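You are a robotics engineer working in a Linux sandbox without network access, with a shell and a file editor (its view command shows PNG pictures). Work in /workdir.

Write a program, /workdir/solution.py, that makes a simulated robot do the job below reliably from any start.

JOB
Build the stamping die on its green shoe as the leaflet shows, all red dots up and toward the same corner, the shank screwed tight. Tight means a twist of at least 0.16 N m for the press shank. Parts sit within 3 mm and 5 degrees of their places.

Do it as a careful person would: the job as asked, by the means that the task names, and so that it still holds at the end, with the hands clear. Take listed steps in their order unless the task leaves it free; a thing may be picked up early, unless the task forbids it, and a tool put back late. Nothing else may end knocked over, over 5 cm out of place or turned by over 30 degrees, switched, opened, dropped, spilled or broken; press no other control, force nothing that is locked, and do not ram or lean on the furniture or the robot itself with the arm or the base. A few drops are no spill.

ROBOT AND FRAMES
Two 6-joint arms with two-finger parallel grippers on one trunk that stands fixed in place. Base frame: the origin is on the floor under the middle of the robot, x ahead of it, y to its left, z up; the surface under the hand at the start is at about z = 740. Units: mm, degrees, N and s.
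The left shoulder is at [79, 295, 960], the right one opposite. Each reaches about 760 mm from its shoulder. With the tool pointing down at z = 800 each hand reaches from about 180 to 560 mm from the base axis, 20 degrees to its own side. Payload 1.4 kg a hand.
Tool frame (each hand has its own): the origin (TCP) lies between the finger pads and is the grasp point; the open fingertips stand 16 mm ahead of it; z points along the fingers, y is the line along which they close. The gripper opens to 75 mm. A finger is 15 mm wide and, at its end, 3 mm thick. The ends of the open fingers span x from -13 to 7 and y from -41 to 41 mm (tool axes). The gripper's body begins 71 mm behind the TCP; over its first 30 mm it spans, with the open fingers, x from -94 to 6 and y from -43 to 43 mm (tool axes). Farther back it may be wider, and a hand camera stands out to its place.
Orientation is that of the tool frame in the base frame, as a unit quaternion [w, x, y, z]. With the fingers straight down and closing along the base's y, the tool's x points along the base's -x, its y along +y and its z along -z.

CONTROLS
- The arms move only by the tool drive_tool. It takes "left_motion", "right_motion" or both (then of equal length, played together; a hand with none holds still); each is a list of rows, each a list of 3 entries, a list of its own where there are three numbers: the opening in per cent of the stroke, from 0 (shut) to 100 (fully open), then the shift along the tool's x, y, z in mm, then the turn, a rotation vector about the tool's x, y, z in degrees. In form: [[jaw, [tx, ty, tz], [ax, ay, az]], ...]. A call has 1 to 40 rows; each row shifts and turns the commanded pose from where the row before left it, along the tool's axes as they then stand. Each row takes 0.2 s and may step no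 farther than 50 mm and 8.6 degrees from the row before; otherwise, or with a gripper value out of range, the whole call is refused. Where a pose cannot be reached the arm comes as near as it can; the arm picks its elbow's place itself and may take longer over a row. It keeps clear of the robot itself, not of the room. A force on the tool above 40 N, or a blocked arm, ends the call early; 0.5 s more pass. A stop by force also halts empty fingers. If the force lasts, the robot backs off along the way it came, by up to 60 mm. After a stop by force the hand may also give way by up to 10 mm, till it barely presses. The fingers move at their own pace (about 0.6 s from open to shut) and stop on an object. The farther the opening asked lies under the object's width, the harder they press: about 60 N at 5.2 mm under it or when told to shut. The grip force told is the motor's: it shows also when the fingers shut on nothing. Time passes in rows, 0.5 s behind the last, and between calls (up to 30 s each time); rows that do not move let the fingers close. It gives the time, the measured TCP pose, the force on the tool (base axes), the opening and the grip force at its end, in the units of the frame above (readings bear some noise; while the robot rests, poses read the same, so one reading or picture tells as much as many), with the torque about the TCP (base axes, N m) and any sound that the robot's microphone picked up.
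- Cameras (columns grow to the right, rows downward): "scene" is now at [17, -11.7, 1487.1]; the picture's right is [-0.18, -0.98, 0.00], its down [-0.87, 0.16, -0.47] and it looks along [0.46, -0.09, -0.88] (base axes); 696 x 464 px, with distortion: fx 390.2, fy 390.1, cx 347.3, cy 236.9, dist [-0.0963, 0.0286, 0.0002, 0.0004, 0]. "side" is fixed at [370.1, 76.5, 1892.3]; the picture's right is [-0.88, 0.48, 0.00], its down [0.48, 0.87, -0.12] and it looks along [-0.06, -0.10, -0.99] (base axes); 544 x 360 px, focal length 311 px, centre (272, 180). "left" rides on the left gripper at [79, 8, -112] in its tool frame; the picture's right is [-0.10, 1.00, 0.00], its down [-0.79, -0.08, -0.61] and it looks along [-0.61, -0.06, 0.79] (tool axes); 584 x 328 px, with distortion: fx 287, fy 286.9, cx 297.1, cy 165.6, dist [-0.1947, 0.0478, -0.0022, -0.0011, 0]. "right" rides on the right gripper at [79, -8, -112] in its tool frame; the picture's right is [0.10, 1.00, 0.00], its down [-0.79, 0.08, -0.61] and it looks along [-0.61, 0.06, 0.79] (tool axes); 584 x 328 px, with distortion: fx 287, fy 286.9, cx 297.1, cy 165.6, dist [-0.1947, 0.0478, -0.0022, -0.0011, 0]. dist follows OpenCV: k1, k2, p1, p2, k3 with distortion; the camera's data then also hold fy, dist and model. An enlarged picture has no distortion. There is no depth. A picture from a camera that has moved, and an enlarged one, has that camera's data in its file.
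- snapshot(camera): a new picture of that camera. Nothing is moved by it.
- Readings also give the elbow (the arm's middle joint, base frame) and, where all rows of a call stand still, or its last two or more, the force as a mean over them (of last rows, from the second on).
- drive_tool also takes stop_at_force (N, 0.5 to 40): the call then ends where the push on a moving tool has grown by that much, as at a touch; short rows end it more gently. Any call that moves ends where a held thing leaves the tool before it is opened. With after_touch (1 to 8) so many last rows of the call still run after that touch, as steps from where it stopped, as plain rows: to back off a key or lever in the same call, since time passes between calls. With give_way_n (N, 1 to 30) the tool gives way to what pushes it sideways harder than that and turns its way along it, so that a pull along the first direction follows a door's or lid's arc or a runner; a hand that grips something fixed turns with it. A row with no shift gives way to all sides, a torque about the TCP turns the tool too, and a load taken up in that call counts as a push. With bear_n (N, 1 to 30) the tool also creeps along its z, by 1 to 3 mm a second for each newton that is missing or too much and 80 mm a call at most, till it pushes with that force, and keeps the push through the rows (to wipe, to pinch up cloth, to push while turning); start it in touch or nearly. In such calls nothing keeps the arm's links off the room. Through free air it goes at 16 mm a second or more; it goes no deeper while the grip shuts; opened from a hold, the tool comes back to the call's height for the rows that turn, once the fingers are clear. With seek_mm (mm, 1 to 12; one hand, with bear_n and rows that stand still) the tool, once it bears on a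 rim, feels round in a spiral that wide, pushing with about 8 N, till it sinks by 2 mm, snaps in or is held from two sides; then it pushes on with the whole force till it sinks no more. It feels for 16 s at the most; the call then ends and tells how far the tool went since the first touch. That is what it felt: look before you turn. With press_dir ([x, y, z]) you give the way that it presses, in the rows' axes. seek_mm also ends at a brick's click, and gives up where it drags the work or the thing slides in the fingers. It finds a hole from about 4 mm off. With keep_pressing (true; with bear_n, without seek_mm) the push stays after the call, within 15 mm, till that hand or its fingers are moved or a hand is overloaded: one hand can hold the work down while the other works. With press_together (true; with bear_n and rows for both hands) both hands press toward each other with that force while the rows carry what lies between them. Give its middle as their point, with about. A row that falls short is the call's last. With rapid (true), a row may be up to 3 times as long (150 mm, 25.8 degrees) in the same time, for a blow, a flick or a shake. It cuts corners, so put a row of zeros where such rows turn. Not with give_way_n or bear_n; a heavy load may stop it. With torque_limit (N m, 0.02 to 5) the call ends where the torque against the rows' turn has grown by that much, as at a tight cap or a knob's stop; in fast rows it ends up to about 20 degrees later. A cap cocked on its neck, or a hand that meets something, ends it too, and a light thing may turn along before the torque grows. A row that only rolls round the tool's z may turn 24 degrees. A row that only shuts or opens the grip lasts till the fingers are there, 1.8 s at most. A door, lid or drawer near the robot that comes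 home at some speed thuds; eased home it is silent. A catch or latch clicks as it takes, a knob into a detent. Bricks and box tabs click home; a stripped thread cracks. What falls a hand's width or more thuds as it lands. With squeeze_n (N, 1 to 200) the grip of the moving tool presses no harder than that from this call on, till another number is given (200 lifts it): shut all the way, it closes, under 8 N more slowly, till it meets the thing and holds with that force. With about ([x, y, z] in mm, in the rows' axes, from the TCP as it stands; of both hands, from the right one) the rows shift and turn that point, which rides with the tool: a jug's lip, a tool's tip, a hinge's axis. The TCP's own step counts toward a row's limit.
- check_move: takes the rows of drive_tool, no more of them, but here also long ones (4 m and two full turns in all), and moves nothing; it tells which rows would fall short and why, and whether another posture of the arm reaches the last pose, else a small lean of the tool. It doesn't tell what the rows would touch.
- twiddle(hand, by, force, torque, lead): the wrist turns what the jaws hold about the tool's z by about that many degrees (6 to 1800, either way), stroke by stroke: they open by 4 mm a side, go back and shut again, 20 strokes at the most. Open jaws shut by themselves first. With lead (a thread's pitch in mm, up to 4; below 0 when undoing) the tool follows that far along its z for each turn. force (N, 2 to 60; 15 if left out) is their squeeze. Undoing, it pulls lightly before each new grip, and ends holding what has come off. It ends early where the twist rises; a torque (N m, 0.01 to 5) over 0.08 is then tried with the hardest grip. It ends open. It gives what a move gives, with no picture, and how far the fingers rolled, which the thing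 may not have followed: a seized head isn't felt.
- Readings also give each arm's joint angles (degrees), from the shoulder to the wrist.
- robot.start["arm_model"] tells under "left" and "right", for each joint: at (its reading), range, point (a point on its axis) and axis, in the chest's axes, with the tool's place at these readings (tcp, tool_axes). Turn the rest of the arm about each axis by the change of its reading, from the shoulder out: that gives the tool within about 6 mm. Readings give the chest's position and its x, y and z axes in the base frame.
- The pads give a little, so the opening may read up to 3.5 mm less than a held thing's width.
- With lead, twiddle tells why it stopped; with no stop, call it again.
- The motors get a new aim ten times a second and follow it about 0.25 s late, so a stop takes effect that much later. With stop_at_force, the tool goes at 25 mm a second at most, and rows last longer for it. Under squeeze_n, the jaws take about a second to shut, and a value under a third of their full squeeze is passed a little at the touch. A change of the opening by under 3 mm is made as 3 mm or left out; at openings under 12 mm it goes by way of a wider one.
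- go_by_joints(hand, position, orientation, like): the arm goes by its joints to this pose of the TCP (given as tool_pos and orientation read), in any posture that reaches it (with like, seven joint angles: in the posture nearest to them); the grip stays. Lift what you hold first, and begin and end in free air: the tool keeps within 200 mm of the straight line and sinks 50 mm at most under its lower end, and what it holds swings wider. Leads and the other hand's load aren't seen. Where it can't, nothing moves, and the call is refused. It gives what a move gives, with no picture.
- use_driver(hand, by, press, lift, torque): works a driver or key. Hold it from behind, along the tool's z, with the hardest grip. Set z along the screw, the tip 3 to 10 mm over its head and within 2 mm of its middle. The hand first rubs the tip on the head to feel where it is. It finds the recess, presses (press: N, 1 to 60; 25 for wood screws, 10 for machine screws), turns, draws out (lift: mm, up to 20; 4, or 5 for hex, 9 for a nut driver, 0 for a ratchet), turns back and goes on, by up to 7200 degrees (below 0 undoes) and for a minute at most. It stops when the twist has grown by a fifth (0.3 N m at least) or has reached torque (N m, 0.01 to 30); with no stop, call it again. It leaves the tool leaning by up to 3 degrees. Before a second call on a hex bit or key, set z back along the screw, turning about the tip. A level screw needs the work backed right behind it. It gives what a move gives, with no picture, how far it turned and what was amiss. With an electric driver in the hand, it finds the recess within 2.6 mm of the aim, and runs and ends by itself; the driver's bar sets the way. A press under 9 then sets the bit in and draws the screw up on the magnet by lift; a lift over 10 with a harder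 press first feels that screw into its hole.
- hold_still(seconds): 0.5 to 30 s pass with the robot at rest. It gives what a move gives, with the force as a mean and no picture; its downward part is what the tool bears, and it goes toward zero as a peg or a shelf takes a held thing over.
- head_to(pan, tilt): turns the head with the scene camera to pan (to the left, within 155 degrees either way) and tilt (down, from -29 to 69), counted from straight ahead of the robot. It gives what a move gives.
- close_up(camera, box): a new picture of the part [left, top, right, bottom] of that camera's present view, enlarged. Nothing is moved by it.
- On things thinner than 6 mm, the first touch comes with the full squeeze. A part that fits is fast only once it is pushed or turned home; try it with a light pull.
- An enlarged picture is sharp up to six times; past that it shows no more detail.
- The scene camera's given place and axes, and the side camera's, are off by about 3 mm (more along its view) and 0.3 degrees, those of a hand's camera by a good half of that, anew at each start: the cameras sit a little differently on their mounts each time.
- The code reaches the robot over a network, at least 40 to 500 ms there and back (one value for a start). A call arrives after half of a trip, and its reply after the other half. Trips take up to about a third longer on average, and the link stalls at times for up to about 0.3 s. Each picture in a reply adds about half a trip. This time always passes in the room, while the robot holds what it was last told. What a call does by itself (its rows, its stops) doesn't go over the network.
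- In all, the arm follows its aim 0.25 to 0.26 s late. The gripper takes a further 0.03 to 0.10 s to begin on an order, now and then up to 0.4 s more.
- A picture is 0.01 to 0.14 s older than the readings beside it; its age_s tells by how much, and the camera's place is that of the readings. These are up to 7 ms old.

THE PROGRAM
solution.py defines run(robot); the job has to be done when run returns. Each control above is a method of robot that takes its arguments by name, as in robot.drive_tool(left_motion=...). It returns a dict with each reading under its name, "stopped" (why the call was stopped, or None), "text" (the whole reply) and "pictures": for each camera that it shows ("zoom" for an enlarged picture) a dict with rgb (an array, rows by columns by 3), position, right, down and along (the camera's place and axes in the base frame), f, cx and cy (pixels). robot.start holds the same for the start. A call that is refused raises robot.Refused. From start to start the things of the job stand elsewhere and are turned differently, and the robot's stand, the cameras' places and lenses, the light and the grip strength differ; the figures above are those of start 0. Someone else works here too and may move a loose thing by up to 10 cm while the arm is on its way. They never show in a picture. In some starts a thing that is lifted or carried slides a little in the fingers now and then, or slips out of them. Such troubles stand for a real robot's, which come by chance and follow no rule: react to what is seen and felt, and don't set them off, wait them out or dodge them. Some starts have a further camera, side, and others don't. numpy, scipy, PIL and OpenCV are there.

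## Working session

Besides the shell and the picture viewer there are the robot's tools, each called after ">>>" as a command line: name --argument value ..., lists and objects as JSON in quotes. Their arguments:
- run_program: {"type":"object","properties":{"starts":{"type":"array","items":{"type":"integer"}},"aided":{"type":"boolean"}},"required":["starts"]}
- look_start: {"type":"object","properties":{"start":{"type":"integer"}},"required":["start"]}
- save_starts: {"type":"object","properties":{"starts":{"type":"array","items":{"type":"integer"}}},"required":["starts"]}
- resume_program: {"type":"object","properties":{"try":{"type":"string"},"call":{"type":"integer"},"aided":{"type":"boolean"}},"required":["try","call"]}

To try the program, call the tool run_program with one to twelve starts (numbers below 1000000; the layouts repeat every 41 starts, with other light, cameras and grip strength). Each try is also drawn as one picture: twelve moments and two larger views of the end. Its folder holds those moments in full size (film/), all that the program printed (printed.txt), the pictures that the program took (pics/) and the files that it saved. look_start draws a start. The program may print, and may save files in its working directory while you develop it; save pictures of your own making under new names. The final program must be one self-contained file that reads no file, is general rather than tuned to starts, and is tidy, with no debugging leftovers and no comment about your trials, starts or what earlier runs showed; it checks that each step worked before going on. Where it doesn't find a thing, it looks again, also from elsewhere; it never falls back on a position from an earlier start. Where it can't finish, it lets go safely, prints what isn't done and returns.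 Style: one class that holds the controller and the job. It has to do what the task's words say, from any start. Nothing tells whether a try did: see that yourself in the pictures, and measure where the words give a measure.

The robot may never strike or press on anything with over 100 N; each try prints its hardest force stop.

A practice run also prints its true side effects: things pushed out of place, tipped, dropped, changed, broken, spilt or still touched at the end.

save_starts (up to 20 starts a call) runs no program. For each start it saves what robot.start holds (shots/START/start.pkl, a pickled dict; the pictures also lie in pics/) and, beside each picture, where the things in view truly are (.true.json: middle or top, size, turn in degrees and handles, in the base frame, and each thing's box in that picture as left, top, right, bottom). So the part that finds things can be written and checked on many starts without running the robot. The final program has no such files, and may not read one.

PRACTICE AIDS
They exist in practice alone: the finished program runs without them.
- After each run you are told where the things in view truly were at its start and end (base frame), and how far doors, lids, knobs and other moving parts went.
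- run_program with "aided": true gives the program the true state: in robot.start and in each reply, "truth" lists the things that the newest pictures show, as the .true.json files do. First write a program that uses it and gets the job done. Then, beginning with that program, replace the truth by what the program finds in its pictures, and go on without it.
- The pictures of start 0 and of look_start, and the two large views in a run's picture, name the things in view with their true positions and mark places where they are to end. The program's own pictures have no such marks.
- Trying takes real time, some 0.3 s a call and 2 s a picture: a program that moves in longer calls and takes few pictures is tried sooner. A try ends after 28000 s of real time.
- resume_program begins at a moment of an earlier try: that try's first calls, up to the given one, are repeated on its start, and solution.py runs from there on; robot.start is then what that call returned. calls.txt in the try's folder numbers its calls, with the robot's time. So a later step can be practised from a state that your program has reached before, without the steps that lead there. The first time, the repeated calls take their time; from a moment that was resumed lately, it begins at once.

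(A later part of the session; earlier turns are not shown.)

View /workdir/v/m0.png

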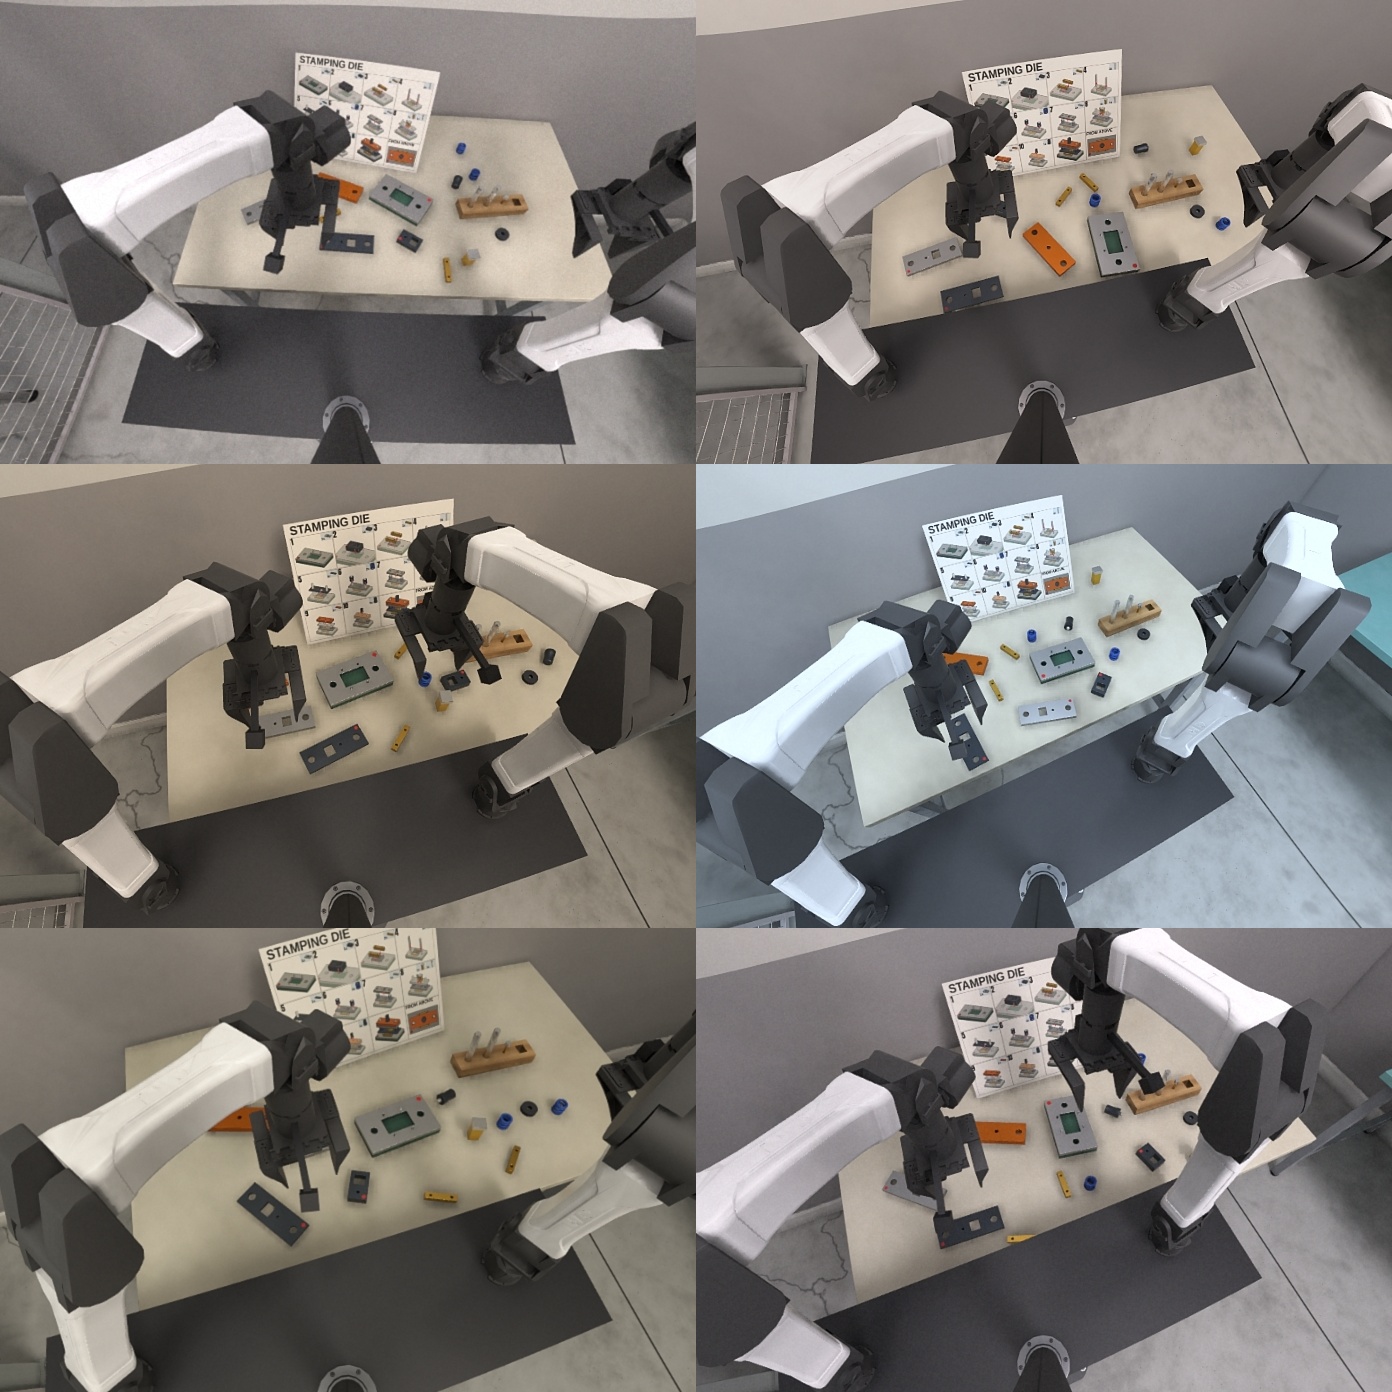

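```bash
cd /workdir; cat > tools_list.py <<'EOF'
import json,glob,pickle,sys
for s in range(20):
    d={}
    for f in sorted(glob.glob(f'shots/{s}/pics/*.true.json')):
        for t in json.load(open(f))['things']:
            d[(t['name'],tuple(t['centre']))]=t
    st=pickle.load(open(f'shots/{s}/start.pkl','rb'))
    print('==',s,'side' in st['pictures'],st['left_tool_pos'],st['right_tool_pos'],st['head pan, tilt'],len(d))
    print('   '+'; '.join(f"{''.join(w[:3] for w in t['name'].split())} {int(t['centre'][0])},{int(t['centre'][1])} y{int(t['yaw'])}"+(f" T{t['tilt']}" if t['tilt'] else '') for k,t in sorted(d.items())))
print({(t['name'],tuple(t['size']),t['centre'][2]) for s in range(20) for f in glob.glob(f'shots/{s}/pics/*.true.json') for t in json.load(open(f))['things']})
EOF
python3 tools_list.py
```

```text
== 0 True [328.4, 219.4, 962.8] [277.6, -437.8, 987.7] [-10.5, 62.2] 16
   dieins 354,97 y30; diesho 306,-85 y54; diespr 389,-240 y155; diespr 450,-140 y105; guipil 550,-288 y-103; guipil 560,-239 y-103; presha 426,-509 y-123 T92; punpla 475,334 y6; roupun 539,-337 y-103; shares 380,-390 y-90; squpun 291,-362 y-162; strgui 252,52 y18; strgui 446,-66 y59; strpla 265,204 y96; tooblo 544,-313 y-103; toppla 463,106 y-76
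== 1 True [255.3, 99.3, 1007.7] [250.5, -472.9, 1007.2] [2.5, 62.3] 16
   dieins 394,-161 y-121; diesho 535,-143 y57; diespr 642,-388 y25; diespr 756,-361 y132; guipil 510,-347 y-82; guipil 517,-397 y-82; presha 611,-327 y-119 T92; punpla 494,261 y120; roupun 524,-446 y-82; shares 430,-440 y-90; squpun 338,-319 y8; strgui 311,-261 y-179; strgui 470,69 y121; strpla 385,16 y-92; tooblo 520,-421 y-82; toppla 573,52 y69
== 2 True [272.1, 31.5, 962.8] [189.6, -524.3, 963.2] [-12.1, 65.5] 16
   dieins 455,19 y57; diesho 283,-262 y-3; diespr 272,-590 y138; diespr 419,-252 y98; guipil 405,-393 y-88; guipil 407,-443 y-88; presha 577,-455 y38 T92; punpla 348,217 y-79; roupun 410,-493 y-88; shares 330,-540 y-90; squpun 541,-627 y-87; strgui 456,-170 y-47; strgui 488,-255 y-153; strpla 226,124 y-86; tooblo 409,-468 y-88; toppla 305,-92 y29
== 3 True [270.3, 44.0, 962.8] [295.7, -261.4, 962.6] [-14.3, 63.2] 16
   dieins 365,-388 y96; diesho 434,-140 y100; diespr 386,-312 y-150; diespr 627,-519 y-80; guipil 441,-501 y-92; guipil 443,-451 y-92; lea 671,-254 y-89; presha 374,-670 y53 T92; punpla 360,58 y-91; roupun 440,-551 y-92; squpun 310,-327 y-100; strgui 254,-204 y-46; strgui 494,-292 y128; strpla 269,-49 y104; tooblo 441,-526 y-92; toppla 461,105 y112
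== 4 True [273.1, 21.2, 962.6] [187.9, -527.4, 1007.1] [-25.9, 62.8] 16
   dieins 326,-367 y129; diesho 450,-304 y-95; diespr 399,-456 y79; diespr 569,-261 y105; guipil 501,-557 y-90; guipil 501,-507 y-90; presha 565,-389 y-115 T92; punpla 320,-190 y74; roupun 501,-607 y-90; shares 430,-590 y-90; squpun 707,-575 y-5; strgui 443,-90 y-177; strgui 550,-178 y-155; strpla 337,37 y5; tooblo 501,-582 y-90; toppla 577,-31 y-127
== 5 True [271.2, -31.4, 963.0] [158.2, -542.9, 1006.0] [-17.5, 63.7] 15
   dieins 308,-137 y-25; diesho 426,-267 y96; diespr 357,-658 y115; diespr 359,-507 y-180; guipil 542,-549 y-92; guipil 544,-499 y-92; presha 465,-405 y-30 T92; punpla 439,-40 y94; roupun 541,-599 y-92; shares 380,-590 y-90; squpun 353,-425 y158; strgui 235,-292 y66; strgui 268,-484 y136; strpla 308,50 y34; toppla 552,72 y-108
== 6 True [269.3, 44.3, 963.3] [305.5, -250.6, 1025.2] [-22.0, 63.6] 16
   dieins 265,-420 y-165; diesho 429,-268 y171; diespr 257,-244 y101; diespr 560,-559 y-74; guipil 424,-532 y-92; guipil 425,-482 y-92; presha 424,-397 y40 T92; punpla 405,158 y-131; roupun 423,-582 y-92; shares 330,-590 y-90; squpun 217,-527 y153; strgui 194,-46 y70; strgui 282,-186 y176; strpla 266,57 y-92; tooblo 423,-557 y-92; toppla 481,-82 y65
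== 7 True [264.8, 64.5, 1016.4] [309.3, -246.2, 961.9] [-12.6, 63.2] 16
   dieins 246,-172 y166; diesho 353,-205 y-87; diespr 340,-643 y-123; diespr 380,-329 y-9; guipil 494,-440 y-92; guipil 495,-390 y-92; presha 317,-352 y-84 T92; punpla 361,111 y-89; roupun 492,-490 y-92; shares 330,-540 y-90; squpun 502,-239 y-53; strgui 218,-76 y-177; strgui 450,-130 y-64; strpla 247,102 y101; tooblo 493,-465 y-92; toppla 472,17 y-105
== 8 True [257.9, 93.6, 1022.3] [235.4, -493.9, 1009.5] [-16.2, 64.1] 16
   dieins 239,-4 y60; diesho 428,-135 y-42; diespr 342,-260 y-86; diespr 393,-420 y154; guipil 460,-371 y-89; guipil 461,-421 y-89; presha 579,-225 y129 T92; punpla 410,150 y-90; roupun 462,-471 y-89; shares 380,-490 y-90; squpun 547,-455 y1; strgui 259,-165 y-88; strgui 267,-255 y-89; strpla 288,133 y139; tooblo 461,-446 y-89; toppla 539,184 y-70
== 9 True [266.4, 63.7, 962.5] [246.7, -475.5, 962.2] [-7.0, 62.2] 16
   dieins 262,-112 y7; diesho 417,-205 y-6; diespr 315,-310 y-24; diespr 318,-468 y-69; guipil 470,-408 y-92; guipil 472,-358 y-92; presha 231,-259 y150 T92; punpla 443,148 y113; roupun 469,-458 y-92; shares 380,-440 y-90; squpun 539,-346 y-155; strgui 367,-2 y-170; strgui 440,-88 y105; strpla 259,181 y104; tooblo 470,-433 y-92; toppla 631,144 y-175
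== 10 True [302.8, 140.6, 962.7] [251.5, -473.5, 999.6] [-2.4, 63.2] 16
   dieins 259,-221 y-174; diesho 387,-126 y-75; diespr 263,-343 y-23; diespr 432,-286 y64; guipil 506,-374 y-90; guipil 506,-324 y-90; presha 350,-310 y91 T92; punpla 417,131 y77; roupun 506,-424 y-90; shares 380,-440 y-90; squpun 517,-196 y84; strgui 387,12 y160; strgui 502,-111 y49; strpla 293,174 y-62; tooblo 506,-399 y-90; toppla 542,75 y90
== 11 True [265.3, 64.2, 1001.4] [225.6, -499.3, 962.6] [-7.9, 58.4] 16
   dieins 481,-26 y-100; diesho 467,-161 y-176; diespr 420,-289 y-64; diespr 553,-289 y-102; guipil 555,-460 y-85; guipil 560,-509 y-85; presha 667,-538 y-83 T92; punpla 502,117 y-89; roupun 564,-559 y-85; shares 480,-540 y-90; squpun 474,-465 y-75; strgui 467,-363 y-39; strgui 605,-98 y128; strpla 387,159 y-125; tooblo 562,-534 y-85; toppla 610,56 y70
== 12 True [263.6, 73.4, 1016.1] [230.7, -496.5, 962.9] [-10.8, 59.4] 16
   dieins 378,-21 y-32; diesho 404,-183 y-123; diespr 311,-470 y102; diespr 665,-389 y72; guipil 538,-304 y-88; guipil 540,-354 y-88; presha 607,-547 y-31 T92; punpla 530,166 y-92; roupun 541,-404 y-88; shares 430,-490 y-90; squpun 428,-343 y-144; strgui 468,-18 y-23; strgui 544,-214 y24; strpla 373,232 y52; tooblo 540,-379 y-88; toppla 581,-81 y115
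== 13 True [308.8, 128.9, 962.4] [302.6, -144.2, 963.0] [-5.2, 66.4] 16
   dieins 206,-158 y-64; diesho 451,-103 y-122; diespr 180,-254 y-78; diespr 290,-109 y-108; guipil 464,-299 y-96; guipil 469,-249 y-96; presha 533,-497 y-74 T92; punpla 222,68 y69; roupun 460,-349 y-96; shares 330,-390 y-90; squpun 642,-316 y42; strgui 324,-203 y62; strgui 347,46 y-92; strpla 229,289 y-125; tooblo 462,-324 y-96; toppla 446,143 y-88
== 14 True [272.8, 22.2, 963.0] [296.4, -261.1, 962.5] [-13.4, 64.0] 16
   dieins 334,-187 y-162; diesho 264,-346 y-12; diespr 288,-572 y43; diespr 549,-496 y-13; guipil 428,-464 y-93; guipil 430,-414 y-93; presha 199,-497 y130 T92; punpla 225,161 y-110; roupun 425,-514 y-93; shares 330,-490 y-90; squpun 624,-547 y-161; strgui 214,-15 y-168; strgui 461,-176 y-15; strpla 297,-75 y0; tooblo 427,-489 y-93; toppla 597,137 y-49
== 15 True [272.8, -15.3, 962.9] [173.7, -539.6, 1015.5] [-23.4, 62.6] 16
   dieins 415,-186 y145; diesho 466,-327 y-99; diespr 240,-568 y123; diespr 350,-283 y44; guipil 539,-477 y-85; guipil 544,-526 y-85; presha 356,-369 y150 T92; punpla 292,-86 y-55; roupun 548,-576 y-85; shares 380,-590 y-90; squpun 436,-701 y27; strgui 252,-215 y101; strgui 515,-178 y-2; strpla 334,104 y97; tooblo 546,-551 y-85; toppla 457,7 y-95
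== 16 True [306.2, 134.6, 962.7] [258.3, -459.9, 1005.5] [-7.4, 60.6] 16
   dieins 374,-107 y-175; diesho 537,-174 y-87; diespr 389,-299 y21; diespr 596,-345 y104; guipil 495,-331 y-89; guipil 496,-381 y-89; presha 679,-327 y15 T92; punpla 386,233 y55; roupun 497,-431 y-89; shares 430,-440 y-90; squpun 453,-334 y-172; strgui 297,-76 y-118; strgui 495,0 y-132; strpla 340,56 y-103; tooblo 497,-406 y-89; toppla 533,182 y-101
== 17 True [272.9, -11.1, 963.2] [283.3, -311.1, 1001.4] [-19.8, 60.3] 16
   dieins 306,-59 y35; diesho 474,-255 y-16; diespr 321,-506 y-157; diespr 324,-144 y-4; guipil 502,-483 y-93; guipil 505,-433 y-93; presha 629,-475 y-158 T92; punpla 415,33 y70; roupun 500,-533 y-93; shares 380,-540 y-90; squpun 326,-316 y105; strgui 257,-289 y173; strgui 408,-126 y-158; strpla 299,114 y-107; tooblo 501,-508 y-93; toppla 543,-68 y-80
== 18 True [272.7, -17.6, 962.9] [318.0, -357.3, 962.8] [-20.3, 61.8] 16
   dieins 491,164 y136; diesho 397,-183 y16; diespr 304,-464 y2; diespr 548,-286 y-155; guipil 459,-438 y-82; guipil 466,-488 y-82; presha 336,-383 y47 T92; punpla 450,-9 y-93; roupun 473,-537 y-82; shares 380,-540 y-90; squpun 591,-392 y4; strgui 262,-328 y142; strgui 397,-339 y77; strpla 308,26 y-102; tooblo 470,-512 y-82; toppla 553,-76 y80
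== 19 True [297.4, 150.7, 1010.9] [267.4, -453.1, 961.9] [-10.1, 60.2] 16
   dieins 416,-361 y-6; diesho 432,-211 y28; diespr 375,-635 y134; diespr 566,-233 y-67; guipil 579,-487 y-92; guipil 581,-438 y-92; presha 478,-475 y47 T92; punpla 452,201 y88; roupun 577,-537 y-92; shares 430,-540 y-90; squpun 618,-205 y-173; strgui 282,169 y-62; strgui 589,166 y-53; strpla 393,-27 y-100; tooblo 578,-512 y-92; toppla 577,10 y85
{('guide pillar', (16.0, 16.0, 112.0), 802.0), ('top plate', (152.0, 56.0, 18.0), 749.0), ('die spring', (29.0, 28.0, 32.0), 756.0), ('die insert', (64.0, 40.0, 20.0), 750.0), ('round punch', (13.0, 13.0, 59.0), 775.0), ('shank rest', (40.0, 38.0, 10.0), 745.0), ('leaflet', (420.0, 193.0, 265.0), 873.0), ('die shoe', (170.0, 100.0, 33.0), 756.0), ('press shank', (28.0, 28.0, 47.0), 753.0), ('stripper plate', (152.0, 56.0, 8.0), 744.0), ('tool block', (210.0, 56.0, 30.0), 755.0), ('punch plate', (152.0, 56.0, 12.0), 746.0), ('square punch', (27.0, 30.0, 59.0), 769.0), ('strip guide', (68.0, 14.0, 14.0), 747.0)}
```

```bash
cd /workdir; cat > kin.py <<'EOF'
import numpy as np
from scipy.spatial.transform import Rotation as Rot
def rot(v): return Rot.from_rotvec(v).as_matrix()
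def pose(R=np.eye(3),p=(0,0,0)):
    T=np.eye(4);T[:3,:3]=R;T[:3,3]=p;return T
def inv(T): return pose(T[:3,:3].T,-T[:3,:3].T@T[:3,3])
def quat_pose(q,p): return pose(Rot.from_quat([q[1],q[2],q[3],q[0]]).as_matrix(),p)
class Arm:
    def __init__(s,m,chest):
        k=[0,1,3,4,5,6]
        s.q0=np.radians(np.array(m['at'])[k]); s.lim=np.radians(np.array(m['range'])[k])
        s.pt=np.array(m['point'])[k]@chest[:3,:3].T+chest[:3,3]
        s.ax=np.array(m['axis'])[k]@chest[:3,:3].T; s.ax/=np.linalg.norm(s.ax,axis=1)[:,None]
        U,_,V=np.linalg.svd(np.array(m['tool_axes']).T)
        s.T0=chest@pose(U@V,m['tcp'])
    def chain(s,q):
        T=np.eye(4);out=[]
        for i in range(6):
            R=rot(s.ax[i]*(q[i]-s.q0[i])); T=T@pose(R,s.pt[i]-R@s.pt[i]); out.append(T)
        return out
    def fk(s,q): return s.chain(q)[-1]@s.T0
    def jac(s,q):
        C=s.chain(q);T=C[-1]@s.T0;J=np.zeros((6,6))
        for i in range(6):
            a=C[i][:3,:3]@s.ax[i];p=C[i][:3,:3]@s.pt[i]+C[i][:3,3]
            J[:3,i]=np.cross(a,T[:3,3]-p);J[3:,i]=a
        return T,J
    def ik(s,Tg,q):
        q=np.array(q,float)
        for it in range(60):
            T,J=s.jac(q)
            e=np.r_[Tg[:3,3]-T[:3,3],200*Rot.from_matrix(Tg[:3,:3]@T[:3,:3].T).as_rotvec()]
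            if np.abs(e).max()<1e-3: break
            J[3:]*=200
            d=np.linalg.solve(J.T@J+np.eye(6)*4,J.T@e); d*=min(1,0.4/np.abs(d).max())
            q=np.clip(q+d,s.lim[:,0],s.lim[:,1])
        return q,np.linalg.norm(e)
EOF
python3 -c "
from kin import *
import pickle
np.set_printoptions(precision=3,suppress=True,linewidth=150)
for n in (0,1,5):
  s=pickle.load(open(f'shots/{n}/start.pkl','rb'))
  ch=pose(np.array(s['chest axes']).T,s['chest position'])
  for h in ('left','right'):
    a=Arm(s['arm_model'][h],ch)
    q=np.radians([0,0,90,0,90,0]); C=a.chain(q)
    print(n,h); print(np.c_[[C[i][:3,:3]@a.pt[i]+C[i][:3,3] for i in range(6)],[C[i][:3,:3]@a.ax[i] for i in range(6)]]); print(a.fk(q)[:3])
  print({k:{kk:vv for kk,vv in v.items() if kk in('f','fy','cx','cy','dist')} for k,v in s['pictures'].items()})
"
```

```text
0 left
[[  60.12   300.276  919.1      0.       0.      -1.   ]
 [  80.154  300.299  960.       0.       1.      -0.   ]
 [  80.113  300.186 1223.966    0.       1.      -0.   ]
 [ 325.125  300.191 1283.935    0.       1.      -0.   ]
 [ 399.098  300.17  1323.448    0.      -0.       1.   ]
 [ 434.425  300.098 1283.914   -1.       0.       0.   ]]
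[[  -0.       0.       1.     565.346]
 [   0.       1.      -0.     300.064]
 [  -1.       0.      -0.    1239.975]]
0 right
[[  59.88  -299.724  919.1      0.       0.       1.   ]
 [  79.917 -299.67   960.       0.       1.       0.   ]
 [  79.88  -299.756 1224.011    0.       1.       0.   ]
 [ 324.857 -299.766 1284.029    0.       1.       0.   ]
 [ 398.913 -299.851 1323.494   -0.      -0.      -1.   ]
 [ 434.16  -299.836 1284.044    1.      -0.      -0.   ]]
[[  -0.       0.       1.     565.171]
 [   0.       1.      -0.    -299.943]
 [  -1.       0.      -0.    1240.059]]
{'scene': {'f': 390.2, 'cx': 347.3, 'cy': 236.9, 'fy': 390.1, 'dist': array([-0.096,  0.029,  0.   ,  0.   ,  0.   ])}, 'right': {'f': 287.0, 'cx': 297.1, 'cy': 165.6, 'fy': 286.9, 'dist': array([-0.195,  0.048, -0.002, -0.001,  0.   ])}, 'left': {'f': 287.0, 'cx': 297.1, 'cy': 165.6, 'fy': 286.9, 'dist': array([-0.195,  0.048, -0.002, -0.001,  0.   ])}, 'side': {'f': 310.7, 'cx': 272.0, 'cy': 180.0}}
1 left
[[  60.22   299.776  919.2      0.       0.      -1.   ]
 [  80.232  299.752  960.1      0.       1.       0.   ]
 [  80.202  299.736 1224.074    0.       1.       0.   ]
 [ 325.26   299.666 1284.162    0.       1.       0.   ]
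 [ 399.267  299.657 1323.611   -0.       0.       1.   ]
 [ 434.56   299.618 1284.079   -1.       0.      -0.   ]]
[[   0.       0.       1.     565.583]
 [   0.       1.      -0.     299.601]
 [  -1.       0.       0.    1240.148]]
1 right
[[  59.98  -300.224  919.2      0.       0.       1.   ]
 [  79.963 -300.161  960.1      0.       1.       0.   ]
 [  79.94  -300.188 1224.135    0.       1.       0.   ]
 [ 325.    -300.224 1284.063    0.       1.       0.   ]
 [ 398.938 -300.286 1323.529   -0.       0.      -1.   ]
 [ 434.303 -300.379 1284.034    1.      -0.      -0.   ]]
[[  -0.       0.       1.     565.25 ]
 [  -0.       1.      -0.    -300.363]
 [  -1.      -0.      -0.    1240.053]]
{'scene': {'f': 294.8, 'cx': 347.3, 'cy': 236.9, 'fy': 294.8, 'dist': array([-0.096,  0.029,  0.   ,  0.   ,  0.   ])}, 'right': {'f': 287.0, 'cx': 297.1, 'cy': 165.6, 'fy': 286.9, 'dist': array([-0.195,  0.048, -0.002, -0.001,  0.   ])}, 'left': {'f': 287.0, 'cx': 297.1, 'cy': 165.6, 'fy': 286.9, 'dist': array([-0.195,  0.048, -0.002, -0.001,  0.   ])}, 'side': {'f': 359.7, 'cx': 272.0, 'cy': 180.0}}
5 left
[[  60.02   299.976  919.       0.       0.      -1.   ]
 [  79.982  299.962  959.9      0.       1.      -0.   ]
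 [  80.023  299.958 1223.918    0.       1.       0.   ]
 [ 324.995  299.846 1283.872    0.       1.       0.   ]
 [ 398.95   299.849 1323.473    0.      -0.       1.   ]
 [ 434.296  299.801 1283.878   -1.       0.       0.   ]]
[[  -0.       0.       1.     565.275]
 [  -0.       1.      -0.     299.771]
 [  -1.      -0.      -0.    1239.913]]
5 right
[[  59.78  -300.024  919.       0.       0.       1.   ]
 [  79.777 -300.039  959.9      0.001    1.       0.   ]
 [  79.756 -299.994 1223.865    0.001    1.       0.   ]
 [ 324.73  -300.142 1283.918    0.001    1.      -0.   ]
 [ 398.789 -300.225 1323.478   -0.       0.      -1.   ]
 [ 434.032 -300.215 1283.995    1.      -0.      -0.   ]]
[[   0.       0.001    1.     565.055]
 [  -0.       1.      -0.001 -300.312]
 [  -1.      -0.       0.    1240.046]]
{'scene': {'f': 381.3, 'cx': 347.3, 'cy': 236.9, 'fy': 381.2, 'dist': array([-0.096,  0.029,  0.   ,  0.   ,  0.   ])}, 'right': {'f': 287.0, 'cx': 297.1, 'cy': 165.6, 'fy': 286.9, 'dist': array([-0.195,  0.048, -0.002, -0.001,  0.   ])}, 'left': {'f': 287.0, 'cx': 297.1, 'cy': 165.6, 'fy': 286.9, 'dist': array([-0.195,  0.048, -0.002, -0.001,  0.   ])}, 'side': {'f': 380.5, 'cx': 272.0, 'cy': 180.0}}
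```

```bash
cd /workdir; cat > solution.py <<'EOF'
import sys,os,time
sys.path.insert(0,'/workdir')
import numpy as np
print(os.getcwd(), os.path.exists('/workdir/kin.py'), os.cpu_count())
def show(tag,r):
    print(tag,r['t'],r['right_tool_pos'],r['right_orientation'],r['right_joint angles'],r['right_wrist_force'],r['right_wrist_torque'],r['right_finger_gap'],r['stopped'],list(r['pictures']), round(time.time()-T0,1))
T0=time.time()
def run(robot):
    show('s',robot.start)
    r=robot.drive_tool(right_motion=[[100,[0,0,0],[0,0,0]]]); print(r['text']); show('0',r)
    for i in range(2):
        r=robot.drive_tool(right_motion=[[100,[0,0,0],[0,0,0]]]); show('0',r)
    r=robot.drive_tool(right_motion=[[100,[-20,20,20],[0,0,0]]]*5); show('mv',r)
    for i in range(2):
        r=robot.drive_tool(right_motion=[[100,[0,0,0],[0,0,0]]]); show('0',r)
    r=robot.hold_still(seconds=2); show('hold',r)
    for ax in range(3):
        for sg in (1,-1):
            for i in range(8):
                d=[0,0,0]; d[ax]=sg*1.5
                r=robot.drive_tool(right_motion=[[100,d,[0,0,0]]]); show(str(d),r)
    r=robot.check_move(right_motion=[[100,[-300,0,0],[0,0,0]]]); print(r)
    r=robot.snapshot(camera='right'); print(r['text'], list(r))
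    r=robot.close_up(camera='right',box=[200,50,400,162]); print(r['text'], list(r))
    r=robot.head_to(pan=0,tilt=60); print(r['text'], list(r['pictures']))
EOF
```

```text
(no output)
```

>>> run_program --starts '[0]'

```text
start 0: the program ran to its end; ended at 48 s after 59 calls; force stops 0; side effects: none; picture: runs/003_start0/film.png
truly, at the start (base frame, mm): die shoe middle [306.0, -85.0, 756.0], turned 54.0 degrees; die insert middle [354.0, 97.0, 750.0], turned 30.0 degrees; guide pillar middle [560.0, -239.0, 802.0], turned -103.0 degrees; strip guide middle [252.0, 52.0, 747.0], turned 18.0 degrees; die spring middle [450.0, -140.0, 756.0], turned 105.0 degrees; guide pillar middle [550.0, -288.0, 802.0], turned -103.0 degrees; strip guide middle [446.0, -66.0, 747.0], turned 59.0 degrees; die spring middle [389.0, -240.0, 756.0], turned 155.0 degrees; stripper plate middle [265.0, 204.0, 744.0], turned 96.0 degrees; punch plate middle [475.0, 334.0, 746.0], turned 6.0 degrees; round punch middle [539.0, -337.0, 775.0], turned -103.0 degrees; square punch middle [291.0, -362.0, 769.0], turned -162.0 degrees; top plate middle [463.0, 106.0, 749.0], turned -76.0 degrees; press shank middle [426.0, -509.0, 753.0], turned -123.0 degrees; shank rest middle [380.0, -390.0, 745.0], turned -90.0 degrees; tool block middle [544.0, -313.0, 755.0], turned -103.0 degrees
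truly, at the end (base frame, mm): die shoe middle [306.0, -85.0, 756.0], turned 54.0 degrees; die insert middle [354.0, 97.0, 750.0], turned 30.0 degrees; guide pillar middle [560.0, -239.0, 802.0], turned -103.0 degrees; strip guide middle [252.0, 52.0, 747.0], turned 18.0 degrees; die spring middle [450.0, -140.0, 756.0], turned 105.0 degrees; guide pillar middle [550.0, -288.0, 802.0], turned -103.0 degrees; strip guide middle [446.0, -66.0, 747.0], turned 59.0 degrees; die spring middle [389.0, -240.0, 756.0], turned 155.0 degrees; stripper plate middle [265.0, 204.0, 744.0], turned 96.0 degrees; punch plate middle [475.0, 334.0, 746.0], turned 6.0 degrees; round punch middle [539.0, -337.0, 775.0], turned -103.0 degrees; square punch middle [291.0, -362.0, 769.0], turned -162.0 degrees; top plate middle [463.0, 106.0, 749.0], turned -76.0 degrees; press shank middle [426.0, -509.0, 753.0], turned -123.0 degrees; shank rest middle [380.0, -390.0, 745.0], turned -90.0 degrees; tool block middle [544.0, -313.0, 755.0], turned -103.0 degrees
.04] 74.9 None [] 26.1
[0, 0, -1.5] 41.5 [379.0, -338.0, 877.4] [0.002, 0.003, 1.0, -0.003] [-5.9, 23.7, 0.0, 99.5, 56.6, 90.2, -5.6] [-0.6, 0.6, -0.7] [0.03, -0.04, -0.02] 74.9 None [] 26.4
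[0, 0, -1.5] 42.3 [379.0, -337.9, 878.4] [0.001, 0.003, 1.0, -0.003] [-5.9, 23.7, 0.0, 99.2, 56.9, 90.2, -5.6] [0.0, 0.3, -1.0] [0.03, -0.01, 0.01] 74.9 None [] 26.8
[0, 0, -1.5] 43.1 [379.2, -338.1, 879.4] [0.001, 0.003, 1.0, -0.003] [-5.9, 23.7, 0.0, 99.1, 57.1, 90.2, -5.6] [-0.5, -0.2, -0.4] [0.02, 0.01, 0.03] 74.9 None [] 27.3
[0, 0, -1.5] 43.9 [378.5, -337.6, 881.5] [0.002, 0.003, 1.0, -0.003] [-5.9, 23.4, 0.0, 99.0, 57.5, 90.2, -5.6] [-0.2, -0.1, 0.3] [0.03, -0.02, 0.01] 74.9 None [] 27.9
[0, 0, -1.5] 44.6 [379.0, -337.8, 883.1] [0.001, 0.003, 1.0, -0.003] [-5.9, 23.4, 0.0, 98.6, 57.9, 90.2, -5.6] [-0.5, -0.8, -0.3] [0.01, 0.0, 0.01] 74.9 None [] 28.5
[0, 0, -1.5] 45.4 [379.0, -337.8, 883.9] [0.001, 0.003, 1.0, -0.003] [-5.9, 23.3, 0.0, 98.5, 58.1, 90.2, -5.6] [-0.1, -0.7, 0.2] [-0.01, -0.01, 0.01] 74.9 None [] 29.3
[0, 0, -1.5] 46.2 [379.1, -338.0, 884.9] [0.001, 0.003, 1.0, -0.003] [-5.9, 23.3, 0.0, 98.3, 58.2, 90.2, -5.6] [0.7, 0.3, -0.7] [0.0, -0.04, -0.05] 74.9 None [] 29.9
{'stopped': None, 'text': 'right hand would fall short: row 1 (row 1: joint 4 at its end (1 is at the shoulder); short by 157.0 mm and 0.0 degrees; no clear posture reaches the last pose from here)', 'right hand would fall short': 'row 1 (row 1: joint 4 at its end (1 is at the shoulder); short by 157.0 mm and 0.0 degrees; no clear posture reaches the last pose from here)', 'pictures': {}}
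taken ['stopped', 'text', 'taken', 'pictures']
2.75 times; it has an f, cx and cy of its own ['stopped', 'text', '2.75 times; it has an f, cx and cy of its own', 'pictures']
t: 47.8
left_tool_pos: [328.3, 219.3, 962.8]
left_orientation: [0.0, 0.002, 1.0, 0.001]
left_wrist_force: [1.0, -0.2, 0.1]
left_wrist_torque: [0.01, 0.01, 0.01]
left_finger_gap: 74.9
left_gripper_force: 0.0
left_joint angles: [14.6, 11.2, 0.0, 96.2, 72.7, 90.0, 14.3]
left_elbow: [129.0, 282.0, 1219.2]
right_tool_pos: [379.2, -338.0, 885.0]
right_orientation: [0.001, 0.003, 1.0, -0.003]
right_wrist_force: [-0.2, 0.2, -0.3]
right_wrist_torque: [-0.01, -0.01, 0.01]
right_finger_gap: 74.9
right_gripper_force: 0.1
right_joint angles: [-5.9, 23.3, 0.0, 98.3, 58.2, 90.3, -5.6]
right_elbow: [184.2, -312.9, 1201.9]
chest position: [0.0, 0.3, 960.0]
chest axes: [[1.0, 0.0, 0.0], [0.0, 1.0, 0.0], [0.0, 0.0, 1.0]]
head pan, tilt: [0.0, 60.0] []
```

```bash
cd /workdir; cat runs/002_start0/printed.txt; ls runs/002_start0/pics | wc -l; head -5 runs/002_start0/calls.txt
```

```text
0cat: runs/002_start0/printed.txt: No such file or directory
ls: cannot access 'runs/002_start0/pics': No such file or directory
head: cannot open 'runs/002_start0/calls.txt' for reading: No such file or directory
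```

```bash
cd /workdir; ls runs; cat runs/003_start0/printed.txt | cut -c1-210 | head -90; head -5 runs/003_start0/calls.txt
```

```text
001_start0
003_start0
/workdir/runs/003_start0 True 2
s 0.0 [277.6, -437.8, 987.7] [0.001, 0.002, 1.0, -0.005] [-27.5, 4.8, 0.0, 97.9, 77.0, 90.4, -27.3] [0.0, 0.5, -0.8] [-0.02, 0.01, 0.0] 74.9 None ['scene', 'right', 'left', 'side'] 0.0
t: 0.8
left_tool_pos: [328.3, 219.4, 962.8]
left_orientation: [0.0, 0.002, 1.0, 0.001]
left_wrist_force: [0.2, -0.2, -0.2]
left_mean force: [-0.35, -0.08, -0.22]
left_wrist_torque: [-0.01, 0.03, -0.02]
left_finger_gap: 74.9
left_gripper_force: 0.0
left_joint angles: [14.6, 11.1, 0.0, 96.3, 72.6, 90.0, 14.3]
left_elbow: [129.0, 282.0, 1219.2]
right_tool_pos: [277.8, -437.7, 987.7]
right_orientation: [0.001, 0.002, 1.0, -0.005]
right_wrist_force: [0.6, -0.3, -0.1]
right_mean force: [-0.24, -0.38, 0.15]
right_wrist_torque: [-0.01, 0.0, -0.02]
right_finger_gap: 74.9
right_gripper_force: 0.0
right_joint angles: [-27.5, 4.8, 0.0, 97.9, 77.0, 90.5, -27.3]
right_elbow: [96.9, -318.9, 1223.1]
right joints allow a turn about the tool's z of: [150.0, -90.0]
chest position: [0.0, 0.3, 960.0]
chest axes: [[1.0, 0.0, 0.0], [0.0, 1.0, 0.0], [0.0, 0.0, 1.0]]
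head pan, tilt: [-10.5, 62.2]
0 0.8 [277.8, -437.7, 987.7] [0.001, 0.002, 1.0, -0.005] [-27.5, 4.8, 0.0, 97.9, 77.0, 90.5, -27.3] [0.6, -0.3, -0.1] [-0.01, 0.0, -0.02] 74.9 None [] 0.7
0 1.6 [277.8, -437.7, 987.7] [0.001, 0.002, 1.0, -0.005] [-27.5, 4.8, 0.0, 97.9, 77.0, 90.5, -27.3] [-0.1, -0.6, 0.2] [-0.02, -0.02, -0.03] 74.9 None [] 1.1
0 2.4 [277.8, -437.7, 987.7] [0.001, 0.002, 1.0, -0.005] [-27.5, 4.8, 0.0, 97.9, 77.0, 90.5, -27.3] [0.8, -0.1, 0.0] [-0.05, 0.0, 0.01] 74.9 None [] 1.5
mv 4.0 [376.4, -339.5, 888.6] [0.001, 0.001, 1.0, -0.002] [-6.2, 22.6, 0.0, 98.4, 58.9, 90.2, -6.1] [-1.0, 0.1, 0.4] [0.02, 0.05, 0.06] 74.9 None [] 2.2
0 4.7 [377.0, -338.9, 888.3] [0.001, 0.001, 1.0, -0.002] [-6.1, 22.7, 0.0, 98.4, 58.8, 90.2, -6.0] [-1.0, 0.8, 1.3] [0.03, 0.01, 0.01] 74.9 None [] 2.6
0 5.5 [377.1, -338.9, 888.3] [0.001, 0.001, 1.0, -0.002] [-6.1, 22.7, 0.0, 98.4, 58.8, 90.2, -6.0] [-1.6, 0.3, 0.0] [0.04, -0.02, -0.01] 74.9 None [] 3.2
hold 8.1 [377.1, -338.9, 888.3] [0.001, 0.001, 1.0, -0.002] [-6.1, 22.7, 0.0, 98.4, 58.8, 90.2, -6.0] [-1.0, -1.2, 0.4] [0.0, 0.0, 0.04] 74.9 None [] 4.9
[1.5, 0, 0] 8.9 [375.8, -339.0, 887.1] [0.0, 0.001, 1.0, -0.002] [-6.1, 22.6, 0.0, 98.8, 58.6, 90.2, -6.0] [0.6, -0.4, -0.8] [0.01, 0.0, 0.02] 74.9 None [] 5.4
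[1.5, 0, 0] 9.7 [375.3, -339.0, 886.9] [0.0, 0.001, 1.0, -0.002] [-6.1, 22.5, 0.0, 99.0, 58.5, 90.2, -6.0] [0.4, -0.8, 0.2] [0.02, 0.01, 0.02] 74.9 None [] 5.9
[1.5, 0, 0] 10.5 [373.3, -338.0, 886.6] [0.0, 0.001, 1.0, -0.002] [-6.0, 22.1, 0.0, 99.5, 58.4, 90.2, -5.9] [1.4, -1.0, 0.1] [0.03, -0.03, 0.0] 74.9 None [] 6.4
[1.5, 0, 0] 11.3 [371.8, -337.8, 886.0] [0.0, 0.001, 1.0, -0.002] [-6.0, 21.8, 0.0, 100.1, 58.1, 90.2, -5.9] [1.1, 0.1, -0.9] [0.03, 0.04, 0.03] 74.9 None [] 6.9
[1.5, 0, 0] 12.1 [370.3, -337.9, 885.8] [0.0, 0.002, 1.0, -0.002] [-6.0, 21.6, 0.0, 100.6, 57.9, 90.2, -5.9] [0.1, -0.3, 0.8] [0.04, -0.01, 0.02] 74.9 None [] 7.7
[1.5, 0, 0] 12.9 [369.3, -337.6, 886.4] [0.0, 0.002, 1.0, -0.002] [-6.0, 21.2, 0.0, 100.9, 57.9, 90.2, -5.9] [1.2, -0.8, -0.2] [0.0, -0.04, 0.01] 74.9 None [] 8.2
[1.5, 0, 0] 13.7 [367.9, -337.5, 886.0] [0.0, 0.002, 1.0, -0.002] [-6.0, 21.0, 0.0, 101.3, 57.7, 90.2, -5.9] [0.6, -1.1, 0.4] [-0.01, 0.01, 0.02] 74.9 None [] 8.7
[1.5, 0, 0] 14.4 [366.3, -337.5, 885.7] [0.0, 0.002, 1.0, -0.002] [-6.0, 20.7, 0.0, 101.7, 57.6, 90.2, -5.9] [0.7, 0.2, -0.3] [0.03, 0.0, -0.02] 74.9 None [] 9.3
[-1.5, 0, 0] 15.2 [366.6, -337.7, 886.0] [0.0, 0.002, 1.0, -0.002] [-6.0, 20.7, 0.0, 101.7, 57.6, 90.2, -5.9] [0.8, -0.6, -0.4] [0.01, -0.01, -0.02] 74.9 None [] 9.8
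[-1.5, 0, 0] 16.0 [369.2, -337.4, 886.5] [0.002, 0.001, 1.0, -0.002] [-6.0, 21.0, 0.0, 101.1, 57.6, 90.2, -5.8] [-2.3, -0.1, 1.1] [0.02, 0.0, 0.01] 74.9 None [] 10.3
[-1.5, 0, 0] 16.8 [370.5, -338.2, 886.5] [0.003, 0.002, 1.0, -0.002] [-6.1, 21.3, 0.0, 100.7, 57.7, 90.2, -5.9] [-1.0, 0.4, 0.0] [0.01, 0.02, 0.0] 74.9 None [] 10.6
[-1.5, 0, 0] 17.6 [372.4, -338.0, 886.4] [0.003, 0.002, 1.0, -0.002] [-6.0, 21.7, 0.0, 100.1, 57.9, 90.2, -5.8] [-1.4, 0.1, -0.2] [0.02, 0.02, 0.02] 74.9 None [] 11.3
[-1.5, 0, 0] 18.4 [373.8, -338.4, 886.8] [0.003, 0.002, 1.0, -0.002] [-6.0, 21.9, 0.0, 99.8, 58.0, 90.2, -5.8] [-2.6, -0.6, -0.4] [0.0, -0.01, 0.0] 74.9 None [] 11.6
[-1.5, 0, 0] 19.2 [375.5, -337.9, 886.9] [0.003, 0.002, 1.0, -0.002] [-6.0, 22.3, 0.0, 99.3, 58.1, 90.2, -5.8] [-2.2, 0.5, -0.2] [-0.02, 0.0, -0.01] 74.9 None [] 12.2
[-1.5, 0, 0] 20.0 [377.4, -338.4, 886.8] [0.004, 0.002, 1.0, -0.003] [-6.0, 22.5, 0.0, 98.8, 58.2, 90.2, -5.8] [-1.8, 0.3, 0.3] [0.03, 0.0, -0.01] 74.9 None [] 12.8
[-1.5, 0, 0] 20.8 [378.7, -337.9, 886.1] [0.003, 0.001, 1.0, -0.002] [-5.9, 22.9, 0.0, 98.5, 58.3, 90.2, -5.7] [-1.1, -0.2, -0.4] [0.02, -0.04, -0.01] 74.9 None [] 13.4
[0, 1.5, 0] 21.6 [378.8, -336.8, 886.6] [0.004, 0.001, 1.0, -0.002] [-5.7, 22.9, 0.0, 98.4, 58.3, 90.2, -5.6] [-1.0, -0.8, 0.1] [0.05, -0.04, 0.04] 74.9 None [] 14.0
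[0, 1.5, 0] 22.4 [379.0, -335.9, 886.4] [0.004, 0.001, 1.0, -0.002] [-5.5, 22.9, 0.0, 98.4, 58.3, 90.2, -5.5] [0.2, -0.9, 0.0] [0.0, -0.04, 0.0] 74.9 None [] 14.5
[0, 1.5, 0] 23.2 [379.3, -333.9, 886.4] [0.004, 0.0, 1.0, -0.002] [-5.3, 22.9, 0.0, 98.4, 58.3, 90.2, -5.2] [0.6, 0.6, 0.6] [0.01, -0.01, 0.02] 74.9 None [] 15.1
[0, 1.5, 0] 24.0 [378.1, -332.5, 885.9] [0.002, 0.001, 1.0, -0.002] [-5.0, 22.8, 0.0, 98.7, 58.3, 90.2, -5.0] [-0.6, 0.2, 0.3] [0.03, 0.0, 0.02] 74.9 None [] 15.5
[0, 1.5, 0] 24.8 [377.5, -331.6, 885.6] [0.001, 0.001, 1.0, -0.002] [-4.9, 22.8, 0.0, 98.9, 58.2, 90.2, -4.8] [1.0, -0.1, -0.9] [-0.01, 0.02, 0.02] 74.9 None [] 16.0
[0, 1.5, 0] 25.5 [377.3, -330.3, 886.0] [0.001, 0.001, 1.0, -0.002] [-4.7, 22.8, 0.0, 98.8, 58.3, 90.2, -4.6] [0.6, 0.6, -0.7] [0.01, -0.03, 0.0] 74.9 None [] 16.4
[0, 1.5, 0] 26.3 [377.9, -328.0, 886.2] [0.001, 0.001, 1.0, -0.002] [-4.3, 22.8, 0.0, 98.7, 58.3, 90.2, -4.2] [0.9, -1.0, -0.2] [0.05, -0.02, 0.01] 74.9 None [] 16.8
[0, 1.5, 0] 27.1 [378.4, -326.2, 886.4] [0.001, 0.001, 1.0, -0.002] [-4.1, 22.8, 0.0, 98.7, 58.4, 90.2, -4.0] [-1.2, -0.5, -1.0] [0.03, -0.02, 0.03] 74.9 None [] 17.2
[0, -1.5, 0] 27.9 [378.1, -327.0, 886.5] [0.001, 0.002, 1.0, -0.002] [-4.2, 22.8, 0.0, 98.6, 58.4, 90.2, -4.0] [-0.2, -0.8, -1.9] [0.02, -0.02, 0.01] 74.9 None [] 17.6
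[0, -1.5, 0] 28.7 [379.4, -328.0, 887.5] [0.002, 0.003, 1.0, -0.002] [-4.4, 22.8, 0.0, 98.3, 58.5, 90.2, -4.0] [-1.1, 0.5, -0.5] [0.02, -0.02, 0.04] 74.9 None [] 18.4
[0, -1.5, 0] 29.5 [379.3, -329.6, 887.4] [0.002, 0.003, 1.0, -0.002] [-4.6, 22.8, 0.0, 98.3, 58.5, 90.2, -4.3] [-1.6, 0.4, -0.3] [-0.02, -0.01, 0.0] 74.9 None [] 18.8
[0, -1.5, 0] 30.3 [379.2, -331.3, 887.4] [0.002, 0.003, 1.0, -0.002] [-4.9, 22.8, 0.0, 98.3, 58.5, 90.2, -4.5] [1.4, 1.0, 0.1] [0.03, 0.03, -0.01] 74.9 None [] 19.6
[0, -1.5, 0] 31.1 [378.8, -332.5, 887.3] [0.003, 0.003, 1.0, -0.002] [-5.1, 22.8, 0.0, 98.3, 58.6, 90.2, -4.7] [-0.3, -0.4, -1.1] [0.05, 0.0, -0.03] 74.9 None [] 20.0
[0, -1.5, 0] 31.9 [378.4, -334.4, 886.9] [0.002, 0.003, 1.0, -0.002] [-5.4, 22.9, 0.0, 98.4, 58.5, 90.2, -5.0] [-0.5, 0.5, 0.6] [0.03, -0.01, -0.01] 74.9 None [] 20.4
[0, -1.5, 0] 32.6 [378.2, -336.5, 887.0] [0.002, 0.003, 1.0, -0.002] [-5.7, 22.8, 0.0, 98.4, 58.5, 90.2, -5.4] [-0.5, -0.1, 0.0] [0.01, -0.04, 0.02] 74.9 None [] 20.9
[0, -1.5, 0] 33.5 [378.0, -337.5, 887.0] [0.002, 0.003, 1.0, -0.003] [-5.9, 22.8, 0.0, 98.4, 58.5, 90.2, -5.5] [0.1, 0.9, -0.5] [0.01, 0.02, 0.0] 74.9 None [] 21.3
[0, 0, 1.5] 34.3 [377.9, -338.0, 886.5] [0.002, 0.003, 1.0, -0.003] [-5.9, 22.9, 0.0, 98.5, 58.4, 90.2, -5.6] [-0.5, 0.5, -0.4] [0.05, 0.04, 0.02] 74.9 None [] 22.1
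[0, 0, 1.5] 35.0 [377.6, -337.6, 885.1] [0.002, 0.003, 1.0, -0.003] [-5.9, 22.9, 0.0, 98.7, 58.1, 90.2, -5.6] [-0.5, 0.4, 0.9] [0.01, 0.0, 0.02] 74.9 None [] 22.6
[0, 0, 1.5] 35.8 [378.3, -338.0, 883.7] [0.001, 0.003, 1.0, -0.002] [-5.9, 23.2, 0.0, 98.7, 58.0, 90.2, -5.6] [-0.3, 0.0, 0.2] [0.01, 0.01, 0.02] 74.9 None [] 23.0
[0, 0, 1.5] 36.6 [378.2, -337.8, 881.8] [0.002, 0.003, 1.0, -0.003] [-5.9, 23.2, 0.0, 99.1, 57.4, 90.2, -5.6] [0.3, 0.2, -0.5] [0.05, -0.01, 0.01] 74.9 None [] 23.4
[0, 0, 1.5] 37.4 [377.6, -337.7, 880.1] [0.001, 0.003, 1.0, -0.002] [-5.9, 23.3, 0.0, 99.4, 57.2, 90.2, -5.6] [0.3, -0.6, 1.4] [0.0, 0.03, 0.04] 74.9 None [] 23.9
[0, 0, 1.5] 38.2 [377.5, -337.8, 878.0] [0.001, 0.003, 1.0, -0.002] [-5.9, 23.5, 0.0, 99.7, 56.8, 90.2, -5.6] [-0.4, -0.5, 0.6] [0.01, 0.02, 0.03] 74.9 None [] 24.3
[0, 0, 1.5] 39.0 [377.4, -337.7, 877.0] [0.001, 0.003, 1.0, -0.002] [-5.9, 23.5, 0.0, 99.9, 56.5, 90.2, -5.6] [0.7, 0.0, -0.3] [0.02, 0.02, 0.0] 74.9 None [] 24.8
[0, 0, 1.5] 39.8 [378.0, -337.7, 875.4] [0.001, 0.003, 1.0, -0.003] [-5.9, 23.7, 0.0, 100.0, 56.1, 90.2, -5.6] [0.5, -0.2, 0.0] [0.02, 0.0, 0.03] 74.9 None [] 25.5
[0, 0, -1.5] 40.7 [378.8, -338.0, 876.2] [0.002, 0.003, 1.0, -0.003] [-5.9, 23.8, 0.0, 99.7, 56.3, 90.2, -5.6] [-0.9, -0.3, -0.4] [-0.01, -0.01, 0.04] 74.9 None [] 26.1
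[0, 0, -1.5] 41.5 [379.0, -338.0, 877.4] [0.002, 0.003, 1.0, -0.003] [-5.9, 23.7, 0.0, 99.5, 56.6, 90.2, -5.6] [-0.6, 0.6, -0.7] [0.03, -0.04, -0.02] 74.9 None [] 26.4
[0, 0, -1.5] 42.3 [379.0, -337.9, 878.4] [0.001, 0.003, 1.0, -0.003] [-5.9, 23.7, 0.0, 99.2, 56.9, 90.2, -5.6] [0.0, 0.3, -1.0] [0.03, -0.01, 0.01] 74.9 None [] 26.8
[0, 0, -1.5] 43.1 [379.2, -338.1, 879.4] [0.001, 0.003, 1.0, -0.003] [-5.9, 23.7, 0.0, 99.1, 57.1, 90.2, -5.6] [-0.5, -0.2, -0.4] [0.02, 0.01, 0.03] 74.9 None [] 27.3
[0, 0, -1.5] 43.9 [378.5, -337.6, 881.5] [0.002, 0.003, 1.0, -0.003] [-5.9, 23.4, 0.0, 99.0, 57.5, 90.2, -5.6] [-0.2, -0.1, 0.3] [0.03, -0.02, 0.01] 74.9 None [] 27.9
[0, 0, -1.5] 44.6 [379.0, -337.8, 883.1] [0.001, 0.003, 1.0, -0.003] [-5.9, 23.4, 0.0, 98.6, 57.9, 90.2, -5.6] [-0.5, -0.8, -0.3] [0.01, 0.0, 0.01] 74.9 None [] 28.5
[0, 0, -1.5] 45.4 [379.0, -337.8, 883.9] [0.001, 0.003, 1.0, -0.003] [-5.9, 23.3, 0.0, 98.5, 58.1, 90.2, -5.6] [-0.1, -0.7, 0.2] [-0.01, -0.01, 0.01] 74.9 None [] 29.3
[0, 0, -1.5] 46.2 [379.1, -338.0, 884.9] [0.001, 0.003, 1.0, -0.003] [-5.9, 23.3, 0.0, 98.3, 58.2, 90.2, -5.6] [0.7, 0.3, -0.7] [0.0, -0.04, -0.05] 74.9 None [] 29.9
{'stopped': None, 'text': 'right hand would fall short: row 1 (row 1: joint 4 at its end (1 is at the shoulder); short by 157.0 mm and 0.0 degrees; no clear posture reaches the last pose from here)', 'right han
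taken ['stopped', 'text', 'taken', 'pictures']
2.75 times; it has an f, cx and cy of its own ['stopped', 'text', '2.75 times; it has an f, cx and cy of its own', 'pictures']
t: 47.8
left_tool_pos: [328.3, 219.3, 962.8]
left_orientation: [0.0, 0.002, 1.0, 0.001]
left_wrist_force: [1.0, -0.2, 0.1]
left_wrist_torque: [0.01, 0.01, 0.01]
left_finger_gap: 74.9
left_gripper_force: 0.0
1 0.8 s drive_tool
2 1.6 s drive_tool
3 2.4 s drive_tool
4 4.0 s drive_tool
5 4.7 s drive_tool
```

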